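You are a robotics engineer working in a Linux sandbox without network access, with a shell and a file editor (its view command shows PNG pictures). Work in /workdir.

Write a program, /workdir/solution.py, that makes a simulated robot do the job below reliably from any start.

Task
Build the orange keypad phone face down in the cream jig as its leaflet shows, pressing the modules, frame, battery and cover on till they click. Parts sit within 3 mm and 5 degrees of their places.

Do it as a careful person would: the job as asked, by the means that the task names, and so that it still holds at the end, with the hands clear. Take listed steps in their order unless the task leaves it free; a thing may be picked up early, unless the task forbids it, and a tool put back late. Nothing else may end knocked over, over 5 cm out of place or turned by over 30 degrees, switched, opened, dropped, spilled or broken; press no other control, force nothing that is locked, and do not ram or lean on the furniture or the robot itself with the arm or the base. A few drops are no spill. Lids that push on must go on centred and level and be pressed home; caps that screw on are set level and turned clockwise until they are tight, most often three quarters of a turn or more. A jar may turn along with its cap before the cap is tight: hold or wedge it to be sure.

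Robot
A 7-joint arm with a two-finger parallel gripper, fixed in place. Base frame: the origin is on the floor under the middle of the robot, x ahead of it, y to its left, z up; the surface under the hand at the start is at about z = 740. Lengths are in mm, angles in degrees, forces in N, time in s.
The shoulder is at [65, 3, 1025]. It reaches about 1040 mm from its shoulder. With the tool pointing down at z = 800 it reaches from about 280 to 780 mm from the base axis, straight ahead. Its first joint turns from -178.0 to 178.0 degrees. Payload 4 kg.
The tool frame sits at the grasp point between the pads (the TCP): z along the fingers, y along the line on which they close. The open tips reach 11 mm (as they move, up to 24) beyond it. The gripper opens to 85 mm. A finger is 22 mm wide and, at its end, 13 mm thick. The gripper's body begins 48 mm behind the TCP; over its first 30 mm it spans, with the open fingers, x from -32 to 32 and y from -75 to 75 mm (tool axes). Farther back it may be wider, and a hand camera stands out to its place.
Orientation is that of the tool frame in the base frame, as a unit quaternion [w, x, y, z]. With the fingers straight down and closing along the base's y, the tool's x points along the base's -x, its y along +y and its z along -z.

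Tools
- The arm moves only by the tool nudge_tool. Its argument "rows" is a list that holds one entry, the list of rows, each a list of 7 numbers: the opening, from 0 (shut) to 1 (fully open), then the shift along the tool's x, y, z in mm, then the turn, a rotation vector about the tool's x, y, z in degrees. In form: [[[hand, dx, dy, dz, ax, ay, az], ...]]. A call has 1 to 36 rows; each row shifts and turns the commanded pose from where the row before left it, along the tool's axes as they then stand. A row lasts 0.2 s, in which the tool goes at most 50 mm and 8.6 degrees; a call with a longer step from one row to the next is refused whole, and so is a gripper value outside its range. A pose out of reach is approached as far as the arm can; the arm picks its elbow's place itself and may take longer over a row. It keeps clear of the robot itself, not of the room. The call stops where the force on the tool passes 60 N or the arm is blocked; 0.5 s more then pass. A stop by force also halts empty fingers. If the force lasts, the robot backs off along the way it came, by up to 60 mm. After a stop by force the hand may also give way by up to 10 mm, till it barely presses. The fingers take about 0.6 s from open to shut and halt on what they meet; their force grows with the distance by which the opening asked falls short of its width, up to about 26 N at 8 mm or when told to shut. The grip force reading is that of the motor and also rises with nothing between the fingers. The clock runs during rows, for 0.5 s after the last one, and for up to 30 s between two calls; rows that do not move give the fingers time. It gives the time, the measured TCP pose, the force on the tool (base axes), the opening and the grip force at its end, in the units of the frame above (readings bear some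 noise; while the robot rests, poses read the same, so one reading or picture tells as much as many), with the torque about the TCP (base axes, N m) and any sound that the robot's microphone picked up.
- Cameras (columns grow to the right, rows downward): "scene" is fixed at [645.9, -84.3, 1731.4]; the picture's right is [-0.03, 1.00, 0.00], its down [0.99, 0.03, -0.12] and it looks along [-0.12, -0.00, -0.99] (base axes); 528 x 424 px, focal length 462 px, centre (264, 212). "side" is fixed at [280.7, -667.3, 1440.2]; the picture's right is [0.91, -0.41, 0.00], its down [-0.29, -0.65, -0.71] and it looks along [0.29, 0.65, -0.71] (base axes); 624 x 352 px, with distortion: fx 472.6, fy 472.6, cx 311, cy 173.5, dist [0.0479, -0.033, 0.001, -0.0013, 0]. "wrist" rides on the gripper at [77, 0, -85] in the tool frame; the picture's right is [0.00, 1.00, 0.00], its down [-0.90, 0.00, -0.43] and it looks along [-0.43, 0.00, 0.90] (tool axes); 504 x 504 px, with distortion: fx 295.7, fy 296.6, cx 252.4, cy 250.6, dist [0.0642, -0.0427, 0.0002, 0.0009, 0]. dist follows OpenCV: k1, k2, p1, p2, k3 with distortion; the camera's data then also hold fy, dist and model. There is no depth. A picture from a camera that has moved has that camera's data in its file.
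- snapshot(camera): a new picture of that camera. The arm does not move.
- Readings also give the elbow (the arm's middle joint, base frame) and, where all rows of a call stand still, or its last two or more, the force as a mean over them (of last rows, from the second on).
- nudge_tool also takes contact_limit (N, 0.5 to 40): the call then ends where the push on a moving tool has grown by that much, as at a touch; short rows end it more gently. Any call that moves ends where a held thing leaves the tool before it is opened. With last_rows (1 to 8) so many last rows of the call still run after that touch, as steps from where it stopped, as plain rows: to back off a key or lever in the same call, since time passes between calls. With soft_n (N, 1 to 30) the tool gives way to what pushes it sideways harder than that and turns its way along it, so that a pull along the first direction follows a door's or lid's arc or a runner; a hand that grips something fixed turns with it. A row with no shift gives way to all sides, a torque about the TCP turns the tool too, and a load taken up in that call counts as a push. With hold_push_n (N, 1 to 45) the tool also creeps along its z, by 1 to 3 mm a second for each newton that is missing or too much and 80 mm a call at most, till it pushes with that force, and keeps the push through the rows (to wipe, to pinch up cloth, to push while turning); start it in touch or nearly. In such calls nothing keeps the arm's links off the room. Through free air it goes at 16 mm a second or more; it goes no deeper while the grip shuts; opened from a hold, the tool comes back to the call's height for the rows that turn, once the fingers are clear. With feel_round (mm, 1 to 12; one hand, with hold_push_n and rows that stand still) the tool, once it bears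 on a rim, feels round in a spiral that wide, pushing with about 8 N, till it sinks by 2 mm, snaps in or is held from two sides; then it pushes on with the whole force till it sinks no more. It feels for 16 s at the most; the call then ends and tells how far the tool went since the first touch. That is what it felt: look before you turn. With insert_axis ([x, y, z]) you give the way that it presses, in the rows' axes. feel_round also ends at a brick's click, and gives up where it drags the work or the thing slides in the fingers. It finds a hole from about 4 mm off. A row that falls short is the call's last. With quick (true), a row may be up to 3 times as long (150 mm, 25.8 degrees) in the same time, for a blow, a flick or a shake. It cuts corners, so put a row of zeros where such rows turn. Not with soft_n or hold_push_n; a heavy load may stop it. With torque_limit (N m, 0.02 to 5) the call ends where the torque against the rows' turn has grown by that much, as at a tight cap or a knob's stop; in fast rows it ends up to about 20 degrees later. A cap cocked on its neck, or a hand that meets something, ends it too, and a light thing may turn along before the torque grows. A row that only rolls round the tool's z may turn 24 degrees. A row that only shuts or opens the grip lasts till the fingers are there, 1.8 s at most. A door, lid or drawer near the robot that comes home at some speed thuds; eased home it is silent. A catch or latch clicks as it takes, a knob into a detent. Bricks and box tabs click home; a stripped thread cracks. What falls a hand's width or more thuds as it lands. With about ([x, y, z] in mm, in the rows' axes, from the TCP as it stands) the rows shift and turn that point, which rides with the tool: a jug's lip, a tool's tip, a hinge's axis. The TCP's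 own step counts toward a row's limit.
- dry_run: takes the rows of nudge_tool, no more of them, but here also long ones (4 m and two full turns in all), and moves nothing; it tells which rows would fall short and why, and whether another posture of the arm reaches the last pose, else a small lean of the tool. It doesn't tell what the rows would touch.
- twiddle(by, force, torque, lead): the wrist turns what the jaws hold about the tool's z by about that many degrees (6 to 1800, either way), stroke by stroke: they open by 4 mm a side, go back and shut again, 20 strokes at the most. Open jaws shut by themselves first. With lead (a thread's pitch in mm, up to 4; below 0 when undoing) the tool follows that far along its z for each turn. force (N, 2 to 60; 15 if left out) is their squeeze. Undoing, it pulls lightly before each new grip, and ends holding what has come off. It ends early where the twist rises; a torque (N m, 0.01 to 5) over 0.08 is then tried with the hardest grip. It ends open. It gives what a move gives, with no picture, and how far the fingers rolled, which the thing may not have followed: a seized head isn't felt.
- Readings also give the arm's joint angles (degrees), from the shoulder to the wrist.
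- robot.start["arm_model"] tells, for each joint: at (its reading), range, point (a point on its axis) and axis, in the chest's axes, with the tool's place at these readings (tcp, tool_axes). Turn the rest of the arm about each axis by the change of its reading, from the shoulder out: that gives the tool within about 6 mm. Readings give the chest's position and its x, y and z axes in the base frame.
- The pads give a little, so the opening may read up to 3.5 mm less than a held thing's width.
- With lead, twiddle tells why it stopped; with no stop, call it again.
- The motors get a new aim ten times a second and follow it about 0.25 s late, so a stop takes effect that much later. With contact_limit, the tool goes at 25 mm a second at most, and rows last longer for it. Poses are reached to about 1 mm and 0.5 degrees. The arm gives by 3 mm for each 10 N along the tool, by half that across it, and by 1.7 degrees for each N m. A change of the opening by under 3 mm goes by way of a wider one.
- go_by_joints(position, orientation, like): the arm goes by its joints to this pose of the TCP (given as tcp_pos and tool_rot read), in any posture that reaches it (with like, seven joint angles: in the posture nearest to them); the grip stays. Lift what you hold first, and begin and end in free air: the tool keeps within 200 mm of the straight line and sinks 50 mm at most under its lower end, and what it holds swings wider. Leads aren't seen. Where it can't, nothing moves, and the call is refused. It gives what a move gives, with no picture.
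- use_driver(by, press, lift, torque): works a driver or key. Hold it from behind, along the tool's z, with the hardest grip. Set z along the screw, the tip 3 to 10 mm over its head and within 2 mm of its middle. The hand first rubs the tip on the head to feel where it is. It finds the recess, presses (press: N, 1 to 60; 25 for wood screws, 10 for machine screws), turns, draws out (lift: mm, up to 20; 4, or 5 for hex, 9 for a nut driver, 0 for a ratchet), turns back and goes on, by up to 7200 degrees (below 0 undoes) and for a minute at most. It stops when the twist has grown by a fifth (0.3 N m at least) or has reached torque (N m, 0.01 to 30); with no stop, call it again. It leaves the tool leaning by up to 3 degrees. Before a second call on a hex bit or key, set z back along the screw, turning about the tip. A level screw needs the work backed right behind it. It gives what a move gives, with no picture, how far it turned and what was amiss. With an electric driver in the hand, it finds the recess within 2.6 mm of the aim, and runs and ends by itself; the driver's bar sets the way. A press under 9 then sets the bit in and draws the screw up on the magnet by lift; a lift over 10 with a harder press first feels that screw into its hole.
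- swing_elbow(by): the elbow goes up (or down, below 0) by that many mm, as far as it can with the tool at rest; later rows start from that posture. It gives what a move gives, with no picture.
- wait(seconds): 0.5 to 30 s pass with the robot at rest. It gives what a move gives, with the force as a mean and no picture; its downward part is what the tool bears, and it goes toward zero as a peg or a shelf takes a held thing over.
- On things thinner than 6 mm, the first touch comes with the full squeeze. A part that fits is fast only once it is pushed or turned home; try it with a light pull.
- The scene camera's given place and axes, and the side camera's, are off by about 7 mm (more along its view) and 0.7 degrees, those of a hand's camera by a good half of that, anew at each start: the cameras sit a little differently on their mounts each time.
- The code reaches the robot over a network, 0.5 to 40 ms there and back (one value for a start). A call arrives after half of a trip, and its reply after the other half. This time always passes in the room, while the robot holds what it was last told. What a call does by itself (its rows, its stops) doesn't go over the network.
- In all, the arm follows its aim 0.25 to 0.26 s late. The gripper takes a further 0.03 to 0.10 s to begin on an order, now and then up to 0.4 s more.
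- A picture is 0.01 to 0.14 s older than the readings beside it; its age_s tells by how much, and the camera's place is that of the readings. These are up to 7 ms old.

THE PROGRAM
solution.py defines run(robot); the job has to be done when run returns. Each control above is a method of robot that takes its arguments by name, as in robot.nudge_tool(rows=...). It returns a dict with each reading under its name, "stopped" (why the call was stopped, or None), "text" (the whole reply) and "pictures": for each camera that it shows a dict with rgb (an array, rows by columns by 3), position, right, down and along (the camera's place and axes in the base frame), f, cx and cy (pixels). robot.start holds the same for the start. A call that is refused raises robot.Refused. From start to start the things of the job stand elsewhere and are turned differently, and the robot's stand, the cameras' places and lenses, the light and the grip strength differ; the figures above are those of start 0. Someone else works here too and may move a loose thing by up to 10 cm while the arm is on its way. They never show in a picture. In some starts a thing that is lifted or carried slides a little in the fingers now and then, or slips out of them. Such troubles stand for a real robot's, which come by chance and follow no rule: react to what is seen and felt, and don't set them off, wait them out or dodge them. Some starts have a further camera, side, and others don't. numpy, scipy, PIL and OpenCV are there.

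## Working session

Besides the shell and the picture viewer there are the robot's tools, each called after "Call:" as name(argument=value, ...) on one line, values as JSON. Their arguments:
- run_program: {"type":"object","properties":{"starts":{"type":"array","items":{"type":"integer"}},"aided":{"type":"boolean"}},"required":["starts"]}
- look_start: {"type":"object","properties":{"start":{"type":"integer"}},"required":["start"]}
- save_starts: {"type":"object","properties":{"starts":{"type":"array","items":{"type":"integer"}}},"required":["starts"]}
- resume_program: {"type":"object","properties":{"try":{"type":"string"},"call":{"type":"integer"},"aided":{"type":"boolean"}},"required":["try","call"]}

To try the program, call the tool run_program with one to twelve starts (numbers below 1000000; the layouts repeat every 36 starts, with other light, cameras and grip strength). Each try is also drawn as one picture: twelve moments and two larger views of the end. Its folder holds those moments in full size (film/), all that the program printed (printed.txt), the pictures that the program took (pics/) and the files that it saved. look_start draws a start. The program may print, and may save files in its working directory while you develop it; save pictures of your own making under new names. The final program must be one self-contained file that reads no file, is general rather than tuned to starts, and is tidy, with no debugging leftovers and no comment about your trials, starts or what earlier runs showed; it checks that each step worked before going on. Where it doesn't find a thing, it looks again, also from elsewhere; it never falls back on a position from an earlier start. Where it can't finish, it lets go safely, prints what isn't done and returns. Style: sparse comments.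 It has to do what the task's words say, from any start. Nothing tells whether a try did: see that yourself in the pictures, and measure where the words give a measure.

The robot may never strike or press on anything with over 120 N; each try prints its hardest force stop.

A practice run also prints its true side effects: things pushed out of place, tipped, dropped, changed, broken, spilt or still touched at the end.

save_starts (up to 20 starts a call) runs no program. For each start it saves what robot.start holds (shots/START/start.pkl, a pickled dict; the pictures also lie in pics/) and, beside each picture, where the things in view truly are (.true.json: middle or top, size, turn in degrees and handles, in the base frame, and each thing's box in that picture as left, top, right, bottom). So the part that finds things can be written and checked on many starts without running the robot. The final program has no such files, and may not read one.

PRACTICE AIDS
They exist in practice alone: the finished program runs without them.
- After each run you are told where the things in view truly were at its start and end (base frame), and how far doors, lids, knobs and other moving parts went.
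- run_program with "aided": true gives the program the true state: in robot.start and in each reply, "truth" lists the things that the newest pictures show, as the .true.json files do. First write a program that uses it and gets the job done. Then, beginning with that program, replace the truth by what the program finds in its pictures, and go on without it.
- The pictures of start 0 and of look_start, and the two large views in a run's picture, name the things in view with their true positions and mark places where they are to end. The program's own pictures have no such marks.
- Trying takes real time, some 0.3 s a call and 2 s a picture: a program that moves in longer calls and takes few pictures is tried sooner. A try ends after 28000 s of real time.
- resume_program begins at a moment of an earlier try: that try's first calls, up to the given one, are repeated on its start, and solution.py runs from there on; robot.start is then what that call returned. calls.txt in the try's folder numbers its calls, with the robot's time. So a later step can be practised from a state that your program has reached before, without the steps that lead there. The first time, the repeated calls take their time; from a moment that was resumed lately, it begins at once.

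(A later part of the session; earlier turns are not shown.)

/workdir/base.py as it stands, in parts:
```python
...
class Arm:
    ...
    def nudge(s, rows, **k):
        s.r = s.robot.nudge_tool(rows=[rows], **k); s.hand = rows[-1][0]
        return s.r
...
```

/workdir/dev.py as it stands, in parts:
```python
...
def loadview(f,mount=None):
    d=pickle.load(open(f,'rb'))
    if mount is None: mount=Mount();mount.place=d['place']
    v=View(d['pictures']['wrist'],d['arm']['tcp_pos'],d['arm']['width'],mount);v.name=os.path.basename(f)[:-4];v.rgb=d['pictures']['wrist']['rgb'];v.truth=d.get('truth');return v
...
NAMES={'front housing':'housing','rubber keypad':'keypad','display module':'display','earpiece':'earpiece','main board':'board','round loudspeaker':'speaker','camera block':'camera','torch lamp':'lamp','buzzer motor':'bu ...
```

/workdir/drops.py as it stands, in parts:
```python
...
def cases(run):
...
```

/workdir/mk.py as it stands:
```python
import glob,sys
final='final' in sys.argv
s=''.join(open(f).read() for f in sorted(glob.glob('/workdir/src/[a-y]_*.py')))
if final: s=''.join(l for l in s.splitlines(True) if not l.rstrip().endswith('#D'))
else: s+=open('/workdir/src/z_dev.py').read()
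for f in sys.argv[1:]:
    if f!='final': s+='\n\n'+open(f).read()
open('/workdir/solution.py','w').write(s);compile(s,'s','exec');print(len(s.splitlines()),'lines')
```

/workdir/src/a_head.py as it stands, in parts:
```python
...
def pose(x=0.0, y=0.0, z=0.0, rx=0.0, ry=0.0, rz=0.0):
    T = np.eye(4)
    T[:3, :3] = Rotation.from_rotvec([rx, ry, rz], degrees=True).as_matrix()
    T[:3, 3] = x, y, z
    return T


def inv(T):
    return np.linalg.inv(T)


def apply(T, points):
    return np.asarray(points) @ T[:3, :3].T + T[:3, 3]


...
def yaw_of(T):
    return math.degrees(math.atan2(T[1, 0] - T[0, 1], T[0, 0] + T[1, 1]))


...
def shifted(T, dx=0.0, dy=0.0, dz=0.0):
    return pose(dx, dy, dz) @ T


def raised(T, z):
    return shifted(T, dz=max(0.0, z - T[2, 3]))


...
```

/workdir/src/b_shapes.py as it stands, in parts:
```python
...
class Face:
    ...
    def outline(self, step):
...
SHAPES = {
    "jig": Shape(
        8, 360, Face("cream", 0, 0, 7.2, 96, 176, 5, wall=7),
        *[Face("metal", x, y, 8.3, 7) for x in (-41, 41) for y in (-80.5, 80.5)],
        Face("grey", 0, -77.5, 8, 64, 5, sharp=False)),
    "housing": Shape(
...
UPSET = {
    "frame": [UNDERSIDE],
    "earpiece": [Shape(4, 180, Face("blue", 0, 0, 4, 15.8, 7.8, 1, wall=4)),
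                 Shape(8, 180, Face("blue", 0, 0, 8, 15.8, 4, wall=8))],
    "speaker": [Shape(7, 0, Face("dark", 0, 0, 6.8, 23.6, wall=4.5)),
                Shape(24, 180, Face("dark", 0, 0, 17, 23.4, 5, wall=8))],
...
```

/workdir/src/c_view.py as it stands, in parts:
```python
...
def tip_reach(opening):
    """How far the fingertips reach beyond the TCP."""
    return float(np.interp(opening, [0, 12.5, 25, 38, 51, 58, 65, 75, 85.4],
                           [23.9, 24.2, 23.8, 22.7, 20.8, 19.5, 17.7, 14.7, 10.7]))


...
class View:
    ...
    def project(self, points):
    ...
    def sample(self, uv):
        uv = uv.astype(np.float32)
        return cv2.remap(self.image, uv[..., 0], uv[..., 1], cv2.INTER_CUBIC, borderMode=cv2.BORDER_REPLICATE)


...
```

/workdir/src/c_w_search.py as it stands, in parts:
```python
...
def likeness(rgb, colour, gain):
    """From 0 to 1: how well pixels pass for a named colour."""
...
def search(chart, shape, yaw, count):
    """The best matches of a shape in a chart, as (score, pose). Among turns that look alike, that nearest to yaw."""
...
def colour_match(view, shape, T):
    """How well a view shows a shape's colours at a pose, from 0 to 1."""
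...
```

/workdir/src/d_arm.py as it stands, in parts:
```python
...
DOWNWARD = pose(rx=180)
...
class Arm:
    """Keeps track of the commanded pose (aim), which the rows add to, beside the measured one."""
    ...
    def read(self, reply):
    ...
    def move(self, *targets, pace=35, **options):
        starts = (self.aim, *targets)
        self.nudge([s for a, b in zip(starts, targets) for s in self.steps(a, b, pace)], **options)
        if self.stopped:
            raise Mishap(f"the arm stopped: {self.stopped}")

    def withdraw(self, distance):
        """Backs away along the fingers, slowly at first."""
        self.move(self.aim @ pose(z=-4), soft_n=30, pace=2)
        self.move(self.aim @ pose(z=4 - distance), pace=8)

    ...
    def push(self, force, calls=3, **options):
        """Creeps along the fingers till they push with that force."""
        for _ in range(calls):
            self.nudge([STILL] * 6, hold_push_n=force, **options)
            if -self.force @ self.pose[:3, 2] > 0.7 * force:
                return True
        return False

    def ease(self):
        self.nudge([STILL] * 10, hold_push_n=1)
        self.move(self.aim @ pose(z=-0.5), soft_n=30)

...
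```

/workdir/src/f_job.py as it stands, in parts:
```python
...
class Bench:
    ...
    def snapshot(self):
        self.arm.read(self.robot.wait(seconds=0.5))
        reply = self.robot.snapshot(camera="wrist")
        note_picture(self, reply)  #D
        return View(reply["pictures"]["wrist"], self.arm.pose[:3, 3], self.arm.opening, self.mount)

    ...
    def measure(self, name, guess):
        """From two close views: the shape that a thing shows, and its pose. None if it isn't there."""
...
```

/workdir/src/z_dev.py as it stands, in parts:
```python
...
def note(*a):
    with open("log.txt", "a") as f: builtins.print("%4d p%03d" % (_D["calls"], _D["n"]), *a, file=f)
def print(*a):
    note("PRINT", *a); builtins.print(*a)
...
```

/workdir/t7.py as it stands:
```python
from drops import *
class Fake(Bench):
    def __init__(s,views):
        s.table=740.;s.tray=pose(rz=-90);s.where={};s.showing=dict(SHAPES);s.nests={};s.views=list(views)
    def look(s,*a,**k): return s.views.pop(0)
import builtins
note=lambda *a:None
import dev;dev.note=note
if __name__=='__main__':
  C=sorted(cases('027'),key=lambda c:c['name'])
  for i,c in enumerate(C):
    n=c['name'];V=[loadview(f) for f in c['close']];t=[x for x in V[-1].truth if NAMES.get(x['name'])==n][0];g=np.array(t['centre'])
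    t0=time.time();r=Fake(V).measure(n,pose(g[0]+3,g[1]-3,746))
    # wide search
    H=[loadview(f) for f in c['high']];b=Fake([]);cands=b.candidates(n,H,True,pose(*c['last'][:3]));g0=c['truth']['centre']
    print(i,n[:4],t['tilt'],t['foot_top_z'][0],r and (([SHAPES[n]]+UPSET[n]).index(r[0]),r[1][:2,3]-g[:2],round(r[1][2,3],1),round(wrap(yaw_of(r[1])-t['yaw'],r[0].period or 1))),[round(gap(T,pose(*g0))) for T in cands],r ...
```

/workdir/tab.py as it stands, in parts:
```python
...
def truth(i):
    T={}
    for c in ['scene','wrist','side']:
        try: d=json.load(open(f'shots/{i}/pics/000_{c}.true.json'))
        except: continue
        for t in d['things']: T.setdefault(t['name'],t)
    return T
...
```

View /workdir/v/o.png

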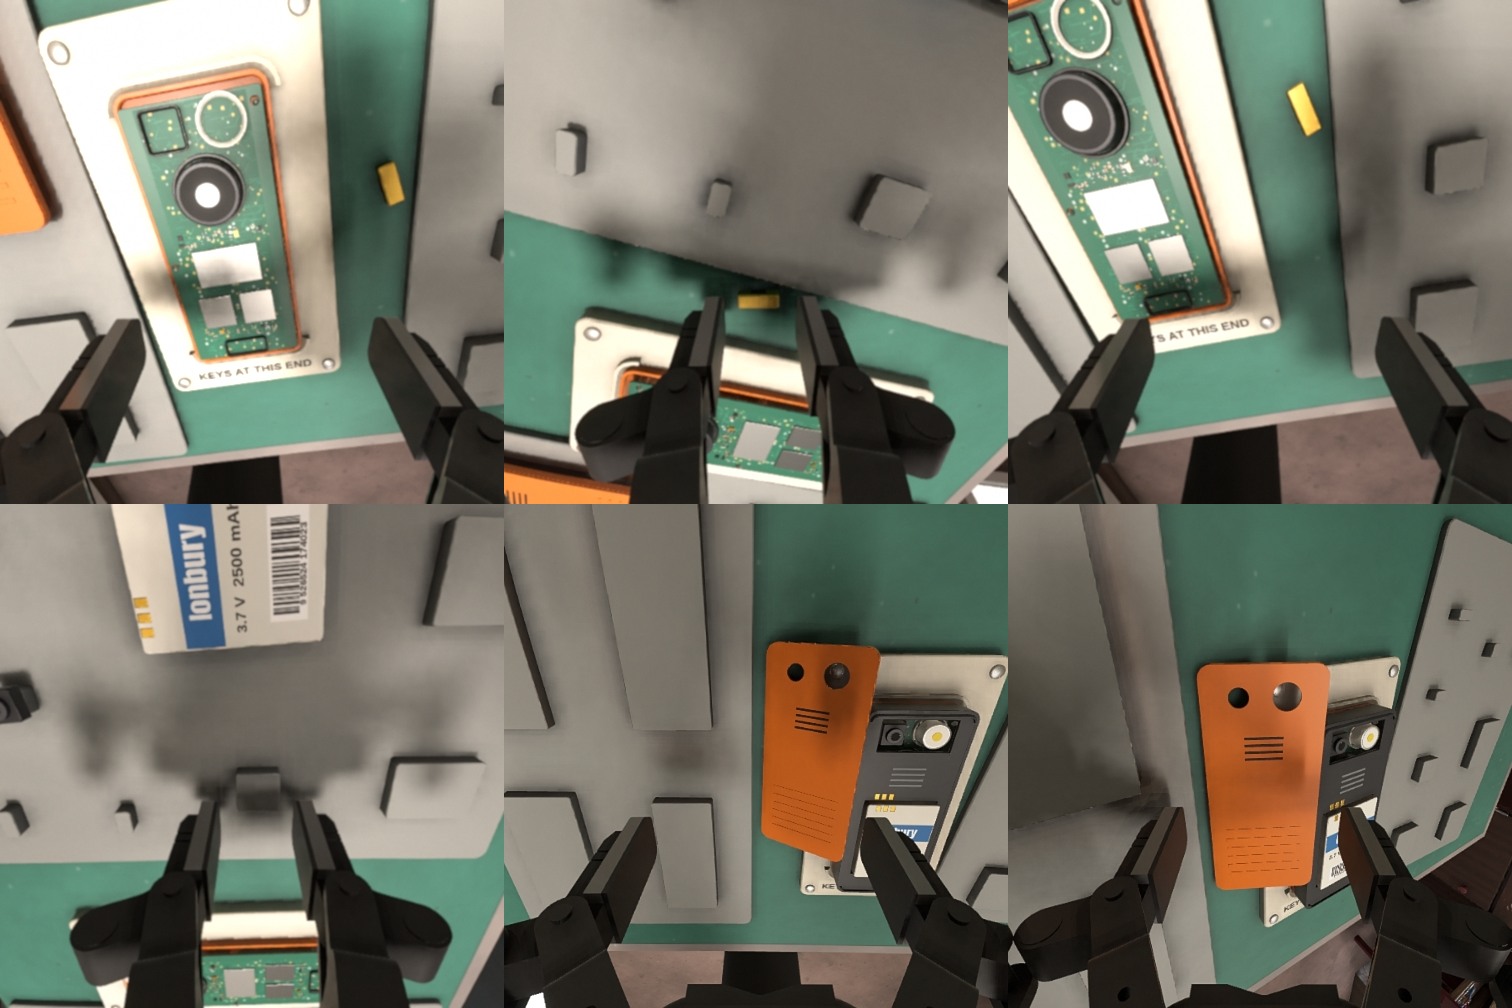

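```bash
cd /workdir; cat > rec.py <<'E'
import sys,glob,re
for f in sorted(glob.glob(f'runs/{sys.argv[1]}*/log.txt')):
    L=open(f).read().splitlines();sec=[[]]
    for l in L:
        if ' == ' in l: sec.append([])
        sec[-1].append(l)
    for s in sec:
        if any('PRINT' in l and 'built' not in l for l in s):
            print('##',f.split('/')[1],s[0].split()[-1] if ' == ' in s[0] else 'pre')
            keep=[l for l in s if re.search(r'PRINT|located|grip |shut|sound|down|roll|drag|DROP|weigh',l)]
            for l in keep[:int(sys.argv[2]) if len(sys.argv)>2 else 40]: print(re.sub(r'np.float64|np\.|the arm stopped: stopped|(?<=\.\d\d)\d+','',l)[:120])
E
for s in 55 59 62; do python rec.py 028_start$s; done
```

```text
## 028_start55 display
 160 p031   located display False (595.06 -239.20 752.10 | 0.0 0.0 -92.53)
 160 p031   grip (0, 0, 0, 0.6, 40, 0, True) True 0.7
 166 p032   shut 40.1 [ 0.04  0.09 -0.05] [-0.51  0.18 -0.29]
 169 p032 PRINT  in row 11: the held thing left the tool; the commanded pose is now the measured one
 178 p034   located display False (604.46 -182.48 750.65 | -0.5 13.7 -92.80)
 178 p034   grip (-90, 0, 0, 0.6, 46, 0, False) False 7.1
 184 p035   sound False [-0.3  0.3 -0.5] 769.4
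 186 p035   shut 46.0 [-0.32 -0.58  0.88] [-0.69 -0.11 -0.17]
 192 p035   down (0.16 0.51 1.00 | 0.2 0.0 0.26) 46.0
 203 p037   located display False (594.62 -238.68 752.10 | 0.0 0.0 -92.19)
 203 p037   grip (0, 0, 0, 0.6, 40, 0, True) True 0.7
 212 p038   shut 40.2 [-0.06  0.01  0.06] [ 0.3  -0.23  0.11]
## 028_start59 display
 199 p031   located display False (514.62 -207.22 752.10 | 0.0 0.0 -93.12)
 199 p031   grip (0, 0, 0, 0.6, 40, 0, True) True 0.7
 222 p032   shut 39.9 [-0.02 -0.02  0.06] [-0.53 -0.31  0.11]
 225 p032 PRINT  in row 19: the held thing left the tool; the commanded pose is now the measured one
 233 p034   located display False (636.80 19.26 752.11 | -2.1 -3.5 -66.40)
 233 p034   grip (90, 0, 0, 0.6, 46, 3.50, False) False 21.8
 240 p035   sound True [-0.3  0.3  0.3] 772.8
 242 p035   shut 45.9 [-0.14 -0.04  1.54] [ 0.42 -0.79 -1.14]
 248 p035   down (0.65 -0.30 0.05 | 0.1 0.2 -0.29) 45.9
 259 p037   located display False (512.91 -207.93 752.10 | 0.0 0.0 -93.57)
 259 p037   grip (0, 0, 0, 0.6, 40, 0, True) True 0.9
 266 p038   shut 40.1 [-0.41  0.18  1.92] [ 0.24 -0.23 -0.09]
 269 p038 PRINT  in row 20: the held thing left the tool; the commanded pose is now the measured one
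 277 p040   located display False (599.74 -38.78 740.10 | 0.0 0.0 -90.98)
 277 p040   grip (-90, 0, 0, 0.6, 46, 0, False) False 5.0
 284 p041   sound False [ 0.5 -0.7  0.4] 759.6
 286 p041   shut 46.1 [-0.1  -0.13  1.05] [ 0.78 -0.65  0.33]
 292 p041   down (0.44 0.88 0.30 | 0.1 -0.2 0.04) 46.1
 303 p043   located display False (515.25 -207.73 752.10 | 0.0 0.0 -92.71)
 303 p043   grip (0, 0, 0, 0.6, 40, 0, True) True 0.8
 313 p044   shut 39.8 [-0.14 -0.17  0.08] [-0.18 -0.22  0.11]
## 028_start59 battery
 879 p088   located battery False (599.37 -206.19 752.10 | 0.0 0.0 -85.11)
 879 p088   grip (0, 0, 0, 5.4, 39.8, 0, True) True 0.0
 889 p089   shut 40.1 [-0.01  0.06  0.25] [-0.34  0.41  0.04]
 892 p089 PRINT  in row 16: the held thing left the tool; the commanded pose is now the measured one
 901 p091   located battery False (600.87 -38.65 740.10 | 0.0 0.0 -88.49)
 901 p091   grip (-90, 0, 0, 5.4, 55.3, 0, False) False 5.0
 921 p092   sound False [-0.9 -0.1  0.3] 762.5
 923 p092   shut 56.0 [-0.33  0.11  2.09] [ 0.24  0.34 -0.5 ]
 929 p092   down (0.56 0.37 -0.20 | -0.0 -0.3 0.05) 56.0
 940 p094   located battery False (599.30 -206.67 752.10 | 0.0 0.0 -84.77)
 940 p094   grip (0, 0, 0, 5.4, 39.8, 0, True) True 0.0
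 946 p095   shut 39.9 [-0.05  0.19  0.15] [ 0.46  0.14 -0.36]
## 028_start62 pre
  37 p012   located frame True (532.38 117.24 746.40 | 4.4 10.7 -83.23)
  37 p012   grip (0, 0, 20, 6.0, 56, 12, False) False 10.8
  46 p013   sound False [-0.8  0.2  0.3] 768.8
  48 p013   shut 56.0 [ 0.03  0.09 -0.22] [ 0.87 -0.69  0.6 ]
  54 p013   down (-1.03 2.14 -0.22 | -0.0 0.4 0.31) 56.0
  66 p015   located frame True (776.26 256.29 752.00 | 0.0 0.0 -89.58)
  72 p017   located jig False (664.92 34.72 740.00 | 0.0 0.0 -89.93)
  72 p017   roll (90, 0, -63, 11.7, 2, 48, False) 0.0
  84 p018   sound False [ 0.3 -0.3  0.7] 778.9
  86 p018   shut 1.9 [0.1  0.08 0.  ] [-0.88 -0.14 -0.2 ]
  89 p018 PRINT  in row 9: the held thing left the tool; the commanded pose is now the measured one
  93 p018 PRINT  in row 2: the force on the tool changed by as much as was asked; the commanded pose now lies on the row
  97 p018 PRINT  in row 3: the force on the tool changed by as much as was asked; the commanded pose now lies on the row
 101 p018 PRINT  in row 3: the force on the tool changed by as much as was asked; the commanded pose now lies on the row
 111 p020   located frame True (767.82 248.20 752.00 | 0.0 0.0 -86.24)
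 117 p022   located jig False (664.97 34.62 740.00 | 0.0 0.0 -89.94)
 117 p022   roll (90, 0, -63, 11.7, 2, 48, False) 0.0
 124 p023   sound False [-0.7  0.7  0.5] 779.4
 126 p023   shut 2.2 [-0.12  0.04  0.1 ] [-0.04  1.4  -0.01]
 133 p023   down (-0.07 1.36 -2.28 | -0.0 0.0 -0.08) 2.2
 138 p023   roll (90, 0, -55.2, 14.5, 17.5, 48, False) 200.6
 147 p024   sound False [-0.2 -0.1 -0.8] 792.2
 149 p024   shut 17.9 [-0.05 -0.01  0.07] [-1.06  0.84  1.77]
 158 p024   down (-106.33 57.30 13.82 | -0.9 -43.8 0.35) 17.9
 169 p026   located frame False (718.70 145.34 754.99 | -1.3 -4.9 87.77)
 169 p026   grip (-90, 0, -55.2, 6.0, 17.5, 0, False) False 7.0
 175 p027   sound False [ 0.4 -0.8 -0.3] 784.1
 177 p027   shut 17.9 [ 0.13 -0.14  0.75] [0.84 0.28 0.91]
 184 p027   down (-0.66 0.73 0.70 | 0.2 0.0 0.08) 17.9
 195 p029   located frame False (776.46 255.59 748.55 | -3.2 -0.9 -89.90)
 201 p031   located jig False (665.10 34.67 740.00 | 0.0 0.0 -89.94)
## 028_start62 display
 305 p045   located display False (556.24 -178.69 751.99 | 0.0 0.0 -94.67)
 305 p045   grip (0, 0, 0, 0.6, 40, 0, True) True 0.7
 326 p046   shut 39.9 [-0.07  0.04 -0.03] [-0.28 -0.2   0.3 ]
 329 p046 PRINT  in row 14: the held thing left the tool; the commanded pose is now the measured one
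 338 p048   located display False (576.51 -150.28 748.32 | -0.6 -12.2 -93.19)
 338 p048   grip (-90, 0, 0, 0.6, 46, 0, False) False 7.6
 347 p049   sound True [ 0.3 -0.3  0.2] 766.8
 349 p049   shut 46.0 [-0.16  0.09  0.07] [-0.83  0.19  0.26]
 352 p049 PRINT  in row 13: the held thing left the tool; the commanded pose is now the measured one
 360 p051   located display False (534.45 -166.44 749.89 | 14.6 9.9 -117.26)
 360 p051   grip (0, 0, 0, 0.6, 40, 0, True) True 8.2
 368 p052   shut 40.2 [-0.83 -0.79  2.12] [ 0.34 -0.14 -0.72]
## 028_start62 frame
 737 p091   located frame False (776.56 255.49 748.58 | -3.2 -0.3 -89.91)
 737 p091   grip (0, 0, -20, 6.0, 56, 8, False) False 8.0
 745 p092   sound False [0.3 0.1 0.3] 771.6
 747 p092   shut 56.0 [-0.11  0.09  0.24] [ 0.45 -0.67  1.33]
 753 p092   down (-1.02 1.75 -4.45 | -0.1 -0.2 -0.21) 56.0
 764 p094   located frame False (616.91 255.24 747.68 | 0.1 -0.5 -90.28)
 764 p094   grip (0, 0, 0, 6.0, 56, 0, True) True 0.4
 771 p095   shut 56.2 [ 0.11 -0.07  0.34] [ 0.55  0.06 -0.45]
 773 p095 PRINT  in row 4: the held thing left the tool; the commanded pose is now the measured one
 781 p097   located frame False (616.11 255.47 747.42 | 0.0 -0.3 -90.13)
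 781 p097   grip (0, 0, 20, 6.0, 56, 0, True) True 1.4
 788 p098   shut 56.1 [-0.04 -0.14  0.07] [0.05 0.27 0.  ]
```

```bash
cd /workdir; cat tab.py | head -20; python - <<'E'
from dev import *
from tab import truth
A={}
for i in range(36):
    t=truth(i)
    for tray,names in (('module board',['rubber keypad','display module','block battery','earpiece','round loudspeaker','camera block','torch lamp','buzzer motor']),('shell board',['front housing','main board','battery cover'])):
        if tray not in t: continue
        T=pose(*t[tray]['centre'],rz=t[tray]['yaw'])
        for n in names:
            if n in t:
                P=inv(T)@pose(*t[n]['centre'],rz=t[n]['yaw']);A.setdefault(n,[]).append((P[0,3],P[1,3],yaw_of(P)))
for n,a in A.items():
    a=np.array(a);print(n,len(a),np.median(a,0),a.min(0),a.max(0))
for i in range(36):
    t=truth(i)
    print(i,[(k[:6],t[k]['centre'][:2],t[k]['yaw']) for k in t if 'leaflet' in k or ' board' in k and 'main' not in k])
E
```

```text
import json,pickle,numpy as np
def truth(i):
    T={}
    for c in ['scene','wrist','side']:
        try: d=json.load(open(f'shots/{i}/pics/000_{c}.true.json'))
        except: continue
        for t in d['things']: T.setdefault(t['name'],t)
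    return T
if __name__=='__main__':
    names=[]
    for i in range(36):
        for n in truth(i):
            if n not in names: names.append(n)
    for n in names:
        print(n)
        for i in range(36):
            t=truth(i).get(n)
            if t and (n in('middle frame','shell board','module board') or i<6 or t['tilt']): print('  ',i,t['centre'],t['size'],t['yaw'],t['tilt'],t['foot_top_z'],[k for k in t if k not in('name','centre','size','yaw','tilt','foot_top_z','box')])
    for i in range(36):
        d=pickle.load(open(f'shots/{i}/start.pkl','rb'))
rubber keypad 23 [-40. -95.   3.] [-41.35 -95.92   3.  ] [-38.8  -94.23   3.  ]
display module 23 [ 40.   -95.16  -4.  ] [ 38.67 -96.    -4.  ] [ 41.   -94.43  -4.  ]
block battery 23 [ 40. -10.   4.] [ 39.19 -11.     4.  ] [40.25 -9.26  4.  ]
earpiece 23 [-55.    40.05   5.  ] [-55.8   39.05   5.  ] [-54.02  41.05   5.  ]
round loudspeaker 23 [-40.   -20.12   0.  ] [-40.76 -20.82  -0.  ] [-39.31 -18.9    0.  ]
camera block 23 [-0.04 70.01  6.  ] [-0.77 69.18  6.  ] [ 1.   70.61  6.  ]
torch lamp 23 [51.85 69.84  0.  ] [51.12 68.89 -0.  ] [53.   70.84  0.  ]
buzzer motor 23 [-55.01  90.    -5.  ] [-55.98  89.04  -5.  ] [-53.77  91.12  -5.  ]
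front housing 20 [-45.14 -80.     0.  ] [-45.85 -81.15  -0.  ] [-44.23 -79.01   0.  ]
main board 20 [ 44.84 -80.16  -2.  ] [ 44.09 -81.15  -2.  ] [ 46.02 -79.3   -2.  ]
battery cover 20 [45.14 79.87  0.  ] [43.85 79.24 -0.  ] [46.25 80.63  0.  ]
0 [('shell ', [594.0, 77.0], -82.0), ('module', [576.0, -277.0], -94.0)]
1 [('module', [577.0, -93.0], -93.0), ('shell ', [619.0, 240.0], -84.0)]
2 [('module', [710.0, -120.0], -84.0)]
3 [('fittin', [505.0, 515.0], -90.0)]
4 [('module', [564.0, -285.0], -91.0), ('shell ', [575.0, 26.0], -92.0)]
5 [('module', [676.0, -122.0], -79.0)]
6 [('module', [508.0, -196.0], -91.0)]
7 [('shell ', [687.0, 156.0], -85.0), ('module', [681.0, -200.0], -90.0)]
8 [('shell ', [654.0, 199.0], -99.0)]
9 [('shell ', [590.0, 279.0], -96.0), ('module', [609.0, -106.0], -91.0)]
10 [('module', [656.0, -75.0], -90.0)]
11 [('shell ', [585.0, 119.0], -93.0), ('module', [605.0, -238.0], -105.0)]
12 [('module', [649.0, -201.0], -95.0)]
13 [('module', [652.0, -124.0], -78.0), ('shell ', [649.0, 195.0], -92.0)]
14 [('shell ', [616.0, 73.0], -91.0)]
15 [('shell ', [654.0, 192.0], -92.0)]
16 [('fittin', [605.0, 365.0], -90.0)]
17 [('shell ', [645.0, 110.0], -90.0)]
18 [('module', [688.0, -114.0], -95.0)]
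19 [('shell ', [650.0, 173.0], -102.0)]
20 [('module', [577.0, -257.0], -97.0), ('shell ', [595.0, 110.0], -90.0)]
21 [('fittin', [555.0, 365.0], -90.0)]
22 [('module', [570.0, -241.0], -93.0)]
23 [('fittin', [555.0, 465.0], -90.0)]
24 [('shell ', [655.0, 189.0], -92.0)]
25 [('shell ', [606.0, 228.0], -92.0)]
26 [('module', [652.0, -140.0], -91.0)]
27 [('module', [568.0, -208.0], -84.0)]
28 [('fittin', [605.0, 415.0], -90.0), ('circui', [605.0, 457.0], -88.0)]
29 [('module', [663.0, -75.0], -93.0), ('shell ', [633.0, 264.0], -86.0)]
30 [('module', [567.0, -220.0], -85.0), ('shell ', [631.0, 113.0], -90.0)]
31 [('module', [567.0, -114.0], -93.0), ('shell ', [591.0, 283.0], -93.0)]
32 [('module', [661.0, -216.0], -72.0)]
33 [('shell ', [609.0, 227.0], -81.0)]
34 [('module', [580.0, -191.0], -83.0)]
35 [('module', [577.0, -208.0], -95.0), ('shell ', [621.0, 190.0], -89.0)]
```

```bash
cd /workdir; sed -n '694,700p' runs/028_start53/calls.txt | cut -c1-200; cat > x9.py <<'E'
def run(robot):
    arm = Arm(robot); arm.hand = 0.0
    def truth():
        r = robot.snapshot(camera="scene")
        note([ (t["name"][:13], t["centre"], t["yaw"], t["tilt"]) for t in r["truth"] if t["name"] in ("battery cover", "shell board", "front housing")])
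    arm.move(raised(arm.aim, 830))
    top = pose(645, -13, 758, rz=0) @ pose(z=tip_reach(0) + 14) @ DOWNWARD
    arm.move(raised(top, 830), top)
    arm.push(2.5, calls=4); note("touch", arm.pose[:3, 3], arm.force)
    for k in range(4):
        d = inv(arm.aim)[:3, :3] @ (2, 0, 0)
        try:
            arm.nudge([(*d, 0, 0, 0)] * 13, hold_push_n=2.5, contact_limit=8)
        except robot.Refused as why:
            note("refused", why); arm.nudge([(*d, 0, 0, 0)] * 13, hold_push_n=2.5, soft_n=8)
        note("drag", arm.pose[:3, 3], arm.force, arm.stopped); truth()
    arm.ease(); arm.withdraw(30); arm.move(shifted(arm.aim, -100, 0, 100)); truth()
E
python mk.py x9.py
```

```text
694 1061.2 s nudge_tool
695 1064.3 s nudge_tool
696 1065.5 s nudge_tool
697 1066.8 s nudge_tool
698 1070.1 s nudge_tool
699 1071.2 s wait
700 1071.2 s snapshot
1393 lines
```

Call:
resume_program(try="028_start53", call=697, aided=true)

```text
start 53: the program ran to its end; ended at 1099 s after 19 calls; force stops 0; side effects: kp cover is still touched; picture: runs/029_start53/film.png
truly, at the start (base frame, mm): front housing middle [565.0, 155.0, 757.0], turned -90.0 degrees; rubber keypad middle [538.0, -161.0, 755.0], turned -92.0 degrees; display module middle [531.0, -241.0, 754.0], turned -99.0 degrees; earpiece middle [674.0, -158.0, 754.0], turned -90.0 degrees; main board middle [565.0, 65.0, 754.0], turned -92.0 degrees; round loudspeaker middle [613.0, -167.0, 755.0], turned -95.0 degrees; camera block middle [699.0, -215.0, 756.0], turned -89.0 degrees; torch lamp middle [695.0, -267.0, 756.0], turned -95.0 degrees; buzzer motor middle [723.0, -162.0, 755.0], turned -100.0 degrees; middle frame middle [607.0, -6.0, 754.0], turned 70.0 degrees; block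 battery middle [616.0, -248.0, 757.0], turned -91.0 degrees; battery cover middle [725.0, 65.0, 754.0], turned -90.0 degrees; module board middle [629.0, -209.0, 746.0], turned -95.0 degrees; shell board middle [645.0, 110.0, 746.0], turned -90.0 degrees
truly, at the end (base frame, mm): front housing middle [615.0, -65.0, 753.0], turned -90.0 degrees; rubber keypad middle [583.0, -65.0, 751.0], turned -90.0 degrees; display module middle [637.0, -65.0, 752.0], turned -90.0 degrees; earpiece middle [669.0, -66.0, 752.0], turned -90.0 degrees; main board middle [615.0, -65.0, 756.0], turned -91.0 degrees; round loudspeaker middle [642.0, -66.0, 759.0], turned -92.0 degrees; camera block middle [666.0, -55.0, 761.0], turned -93.0 degrees; torch lamp middle [665.0, -76.0, 760.0], turned -92.0 degrees; buzzer motor middle [562.0, -64.0, 759.0], turned -90.0 degrees; middle frame middle [615.0, -65.0, 760.0], turned -92.0 degrees; block battery middle [597.0, -65.0, 766.0], turned -92.0 degrees; battery cover middle [649.0, -14.0, 883.0], turned -90.0 degrees; shell board middle [645.0, 110.0, 746.0], turned -90.0 degrees; module board middle [629.0, -209.0, 746.0], turned -95.0 degrees; keypad phone leaflet middle [989.0, 9.0, 873.0], turned -96.0 degrees; power bank sleeve middle [735.0, 295.0, 781.0], turned -87.0 degrees
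```

```bash
cd /workdir; cat runs/029_start53/log.txt | cut -c1-230; head -5 runs/029_start53/printed.txt
```

```text
   6 p000 touch [645.1 -13.  786.1] [0.46 0.35 2.41]
   7 p000 drag [671.5 -13.1 786. ] [-0.9  0.   2.7] None
   7 p000 [('front housing', [615.0, -65.0, 753.0], -90.0, 0), ('battery cover', [672.0, -13.0, 768.0], -90.0, 1), ('shell board', [645.0, 110.0, 746.0], -90.0, 0)]
   8 p000 drag [696.2 -12.1 785.6] [-0.8  1.7  1.4] None
   8 p000 [('front housing', [615.0, -65.0, 753.0], -91.0, 0), ('battery cover', [696.0, -12.0, 767.0], -90.0, 0), ('shell board', [645.0, 110.0, 746.0], -90.0, 0)]
   9 p000 drag [722.5 -12.7 783.6] [-1.1  1.3  3.7] None
   9 p000 [('front housing', [615.0, -65.0, 753.0], -90.0, 0), ('battery cover', [722.0, -13.0, 766.0], -90.0, 1), ('shell board', [645.0, 110.0, 746.0], -90.0, 0)]
  10 p000 drag [748.7 -13.6 775.8] [ 0.4  0.3 -0.2] None
  10 p000 [('front housing', [615.0, -65.0, 753.0], -90.0, 0), ('battery cover', [749.0, -13.0, 758.0], -90.0, 2), ('shell board', [645.0, 110.0, 746.0], -90.0, 0)]
  15 p000 [('front housing', [615.0, -65.0, 753.0], -90.0, 0), ('battery cover', [649.0, -14.0, 883.0], -90.0, 2), ('shell board', [645.0, 110.0, 746.0], -90.0, 0)]
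```

```bash
cd /workdir; cat > t10.py <<'E'
from t7 import *
import dev
def ring(view,shape,T,d):
    p,n=shape.faces[0].outline(1.0);q=np.c_[p+d*n,np.full(len(p),shape.top/2)]
    rgb=np.maximum(view.sample(view.project(apply(T,q))[None])[0],0)
    return float(np.median(likeness(rgb,shape.faces[0].colour,view.gain)))
def inner(view,shape,T):
    rgb=np.maximum(view.sample(view.project(apply(T,shape.spots))[None])[0],0)
    return np.median(rgb[shape.spot_colours==shape.faces[0].colour],0)/view.gain
C=sorted(cases('027'),key=lambda c:c['name'])
for i,c in enumerate(C):
    n=c['name'];V=[loadview(f) for f in c['close']];t=[x for x in V[-1].truth if NAMES.get(x['name'])==n][0];g=np.array(t['centre'])
    r=Fake(V).measure(n,pose(g[0]+3,g[1]-3,746))
    if r: print(i,n[:4],t['tilt'],([SHAPES[n]]+UPSET[n]).index(r[0]),[round(colour_match(v,*r),2) for v in V],[round(ring(v,*r,4),2) for v in V],inner(V[0],*r).round())
for n,T in ((83,pose(546.11,-236.83,745.1,rz=-1.31)),(86,pose(508.31,67.34,761.59,rz=-91.8)),(121,pose(513.76,-6.5,774.31,rz=-92))):
    V=[loadview('runs/028_start4/%03d.pkl'%k) for k in (n-1,n)];r=UPSET['buzzer'][1],T
    print(n,[round(colour_match(v,*r),2) for v in V],[round(ring(v,*r,4),2) for v in V],inner(V[0],*r).round())
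E
python t10.py
```

```text
0 buzz 0 0 [0.62, 0.6] [0.24, 0.24] [299. 215.  86.]
1 buzz 0 0 [0.87, 0.84] [0.12, 0.12] [230. 179.  73.]
2 buzz 0 0 [0.81, 0.82] [0.04, 0.04] [236. 187.  82.]
3 buzz 180 1 [0.66, 0.83] [0.13, 0.13] [300. 260. 116.]
4 buzz 0 0 [0.58, 0.86] [0.04, 0.02] [294. 269. 146.]
5 buzz 0 0 [0.87, 0.83] [0.14, 0.13] [203. 153.  62.]
6 buzz 0 0 [0.73, 0.85] [0.11, 0.09] [299. 242. 113.]
7 came 0 0 [0.58, 0.56] [0.22, 0.16] [78. 66. 56.]
8 came 90 2 [0.83, 0.9] [0.4, 0.41] [73. 69. 64.]
9 came 0 0 [0.68, 0.8] [0.1, 0.19] [84. 76. 69.]
10 came 180 1 [0.76, 0.9] [0.17, 0.24] [80. 73. 67.]
11 came 0 0 [0.7, 0.99] [0.14, 0.82] [83. 80. 76.]
12 came 180 1 [0.93, 0.9] [0.35, 0.79] [67. 61. 56.]
13 came 0 0 [0.49, 0.98] [0.05, 0.86] [100.  93.  89.]
14 earp 0 0 [0.54, 0.62] [0.02, 0.02] [ 93.  98. 125.]
15 earp 49 0 [0.71, 0.79] [0.07, 0.05] [ 76.  96. 140.]
16 earp 90 2 [0.83, 0.94] [0.05, 0.04] [ 88. 109. 158.]
17 earp 180 1 [0.76, 0.92] [0.06, 0.06] [ 99. 116. 166.]
18 earp 0 0 [0.51, 0.48] [0.19, 0.23] [ 83.  92. 119.]
19 earp 0 0 [0.87, 0.63] [0.06, 0.05] [ 73.  90. 136.]
20 earp 0 0 [0.65, 0.61] [0.08, 0.06] [102. 118. 169.]
21 lamp 0 0 [0.62, 0.56] [0.01, 0.0] [241. 206. 169.]
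22 lamp 0 0 [0.88, 0.36] [0.26, 0.0] [213. 213. 209.]
23 lamp 0 0 [0.93, 0.9] [0.05, 0.05] [242. 227. 203.]
24 lamp 90 2 [0.68, 0.64] [0.32, 0.1] [194. 175. 157.]
25 lamp 0 0 [0.89, 0.72] [0.07, 0.01] [244. 224. 197.]
26 lamp 90 2 [0.48, 0.51] [0.47, 0.02] [121. 114. 104.]
27 lamp 180 1 [0.62, 0.7] [0.54, 0.16] [260. 242. 228.]
28 lamp 180 1 [0.4, 0.72] [0.89, 0.15] [315. 310. 307.]
29 spea 0 0 [0.59, 0.5] [0.27, 0.41] [52. 43. 35.]
30 spea 0 0 [0.91, 0.97] [0.13, 0.94] [60. 56. 52.]
31 spea 0 0 [0.96, 0.95] [0.53, 0.65] [42. 39. 35.]
32 spea 180 1 [0.72, 0.95] [0.26, 0.53] [83. 76. 71.]
34 spea 0 0 [0.91, 0.97] [0.08, 0.92] [60. 56. 52.]
35 spea 0 0 [0.91, 0.92] [0.35, 0.87] [52. 46. 42.]
36 spea 0 0 [0.91, 0.97] [0.08, 0.94] [63. 57. 54.]
83 [0.36, 0.23] [0.07, 0.1] [81. 77. 70.]
86 [0.47, 0.36] [0.08, 0.11] [47. 44. 39.]
121 [0.46, 0.47] [0.06, 0.09] [30. 28. 25.]
```

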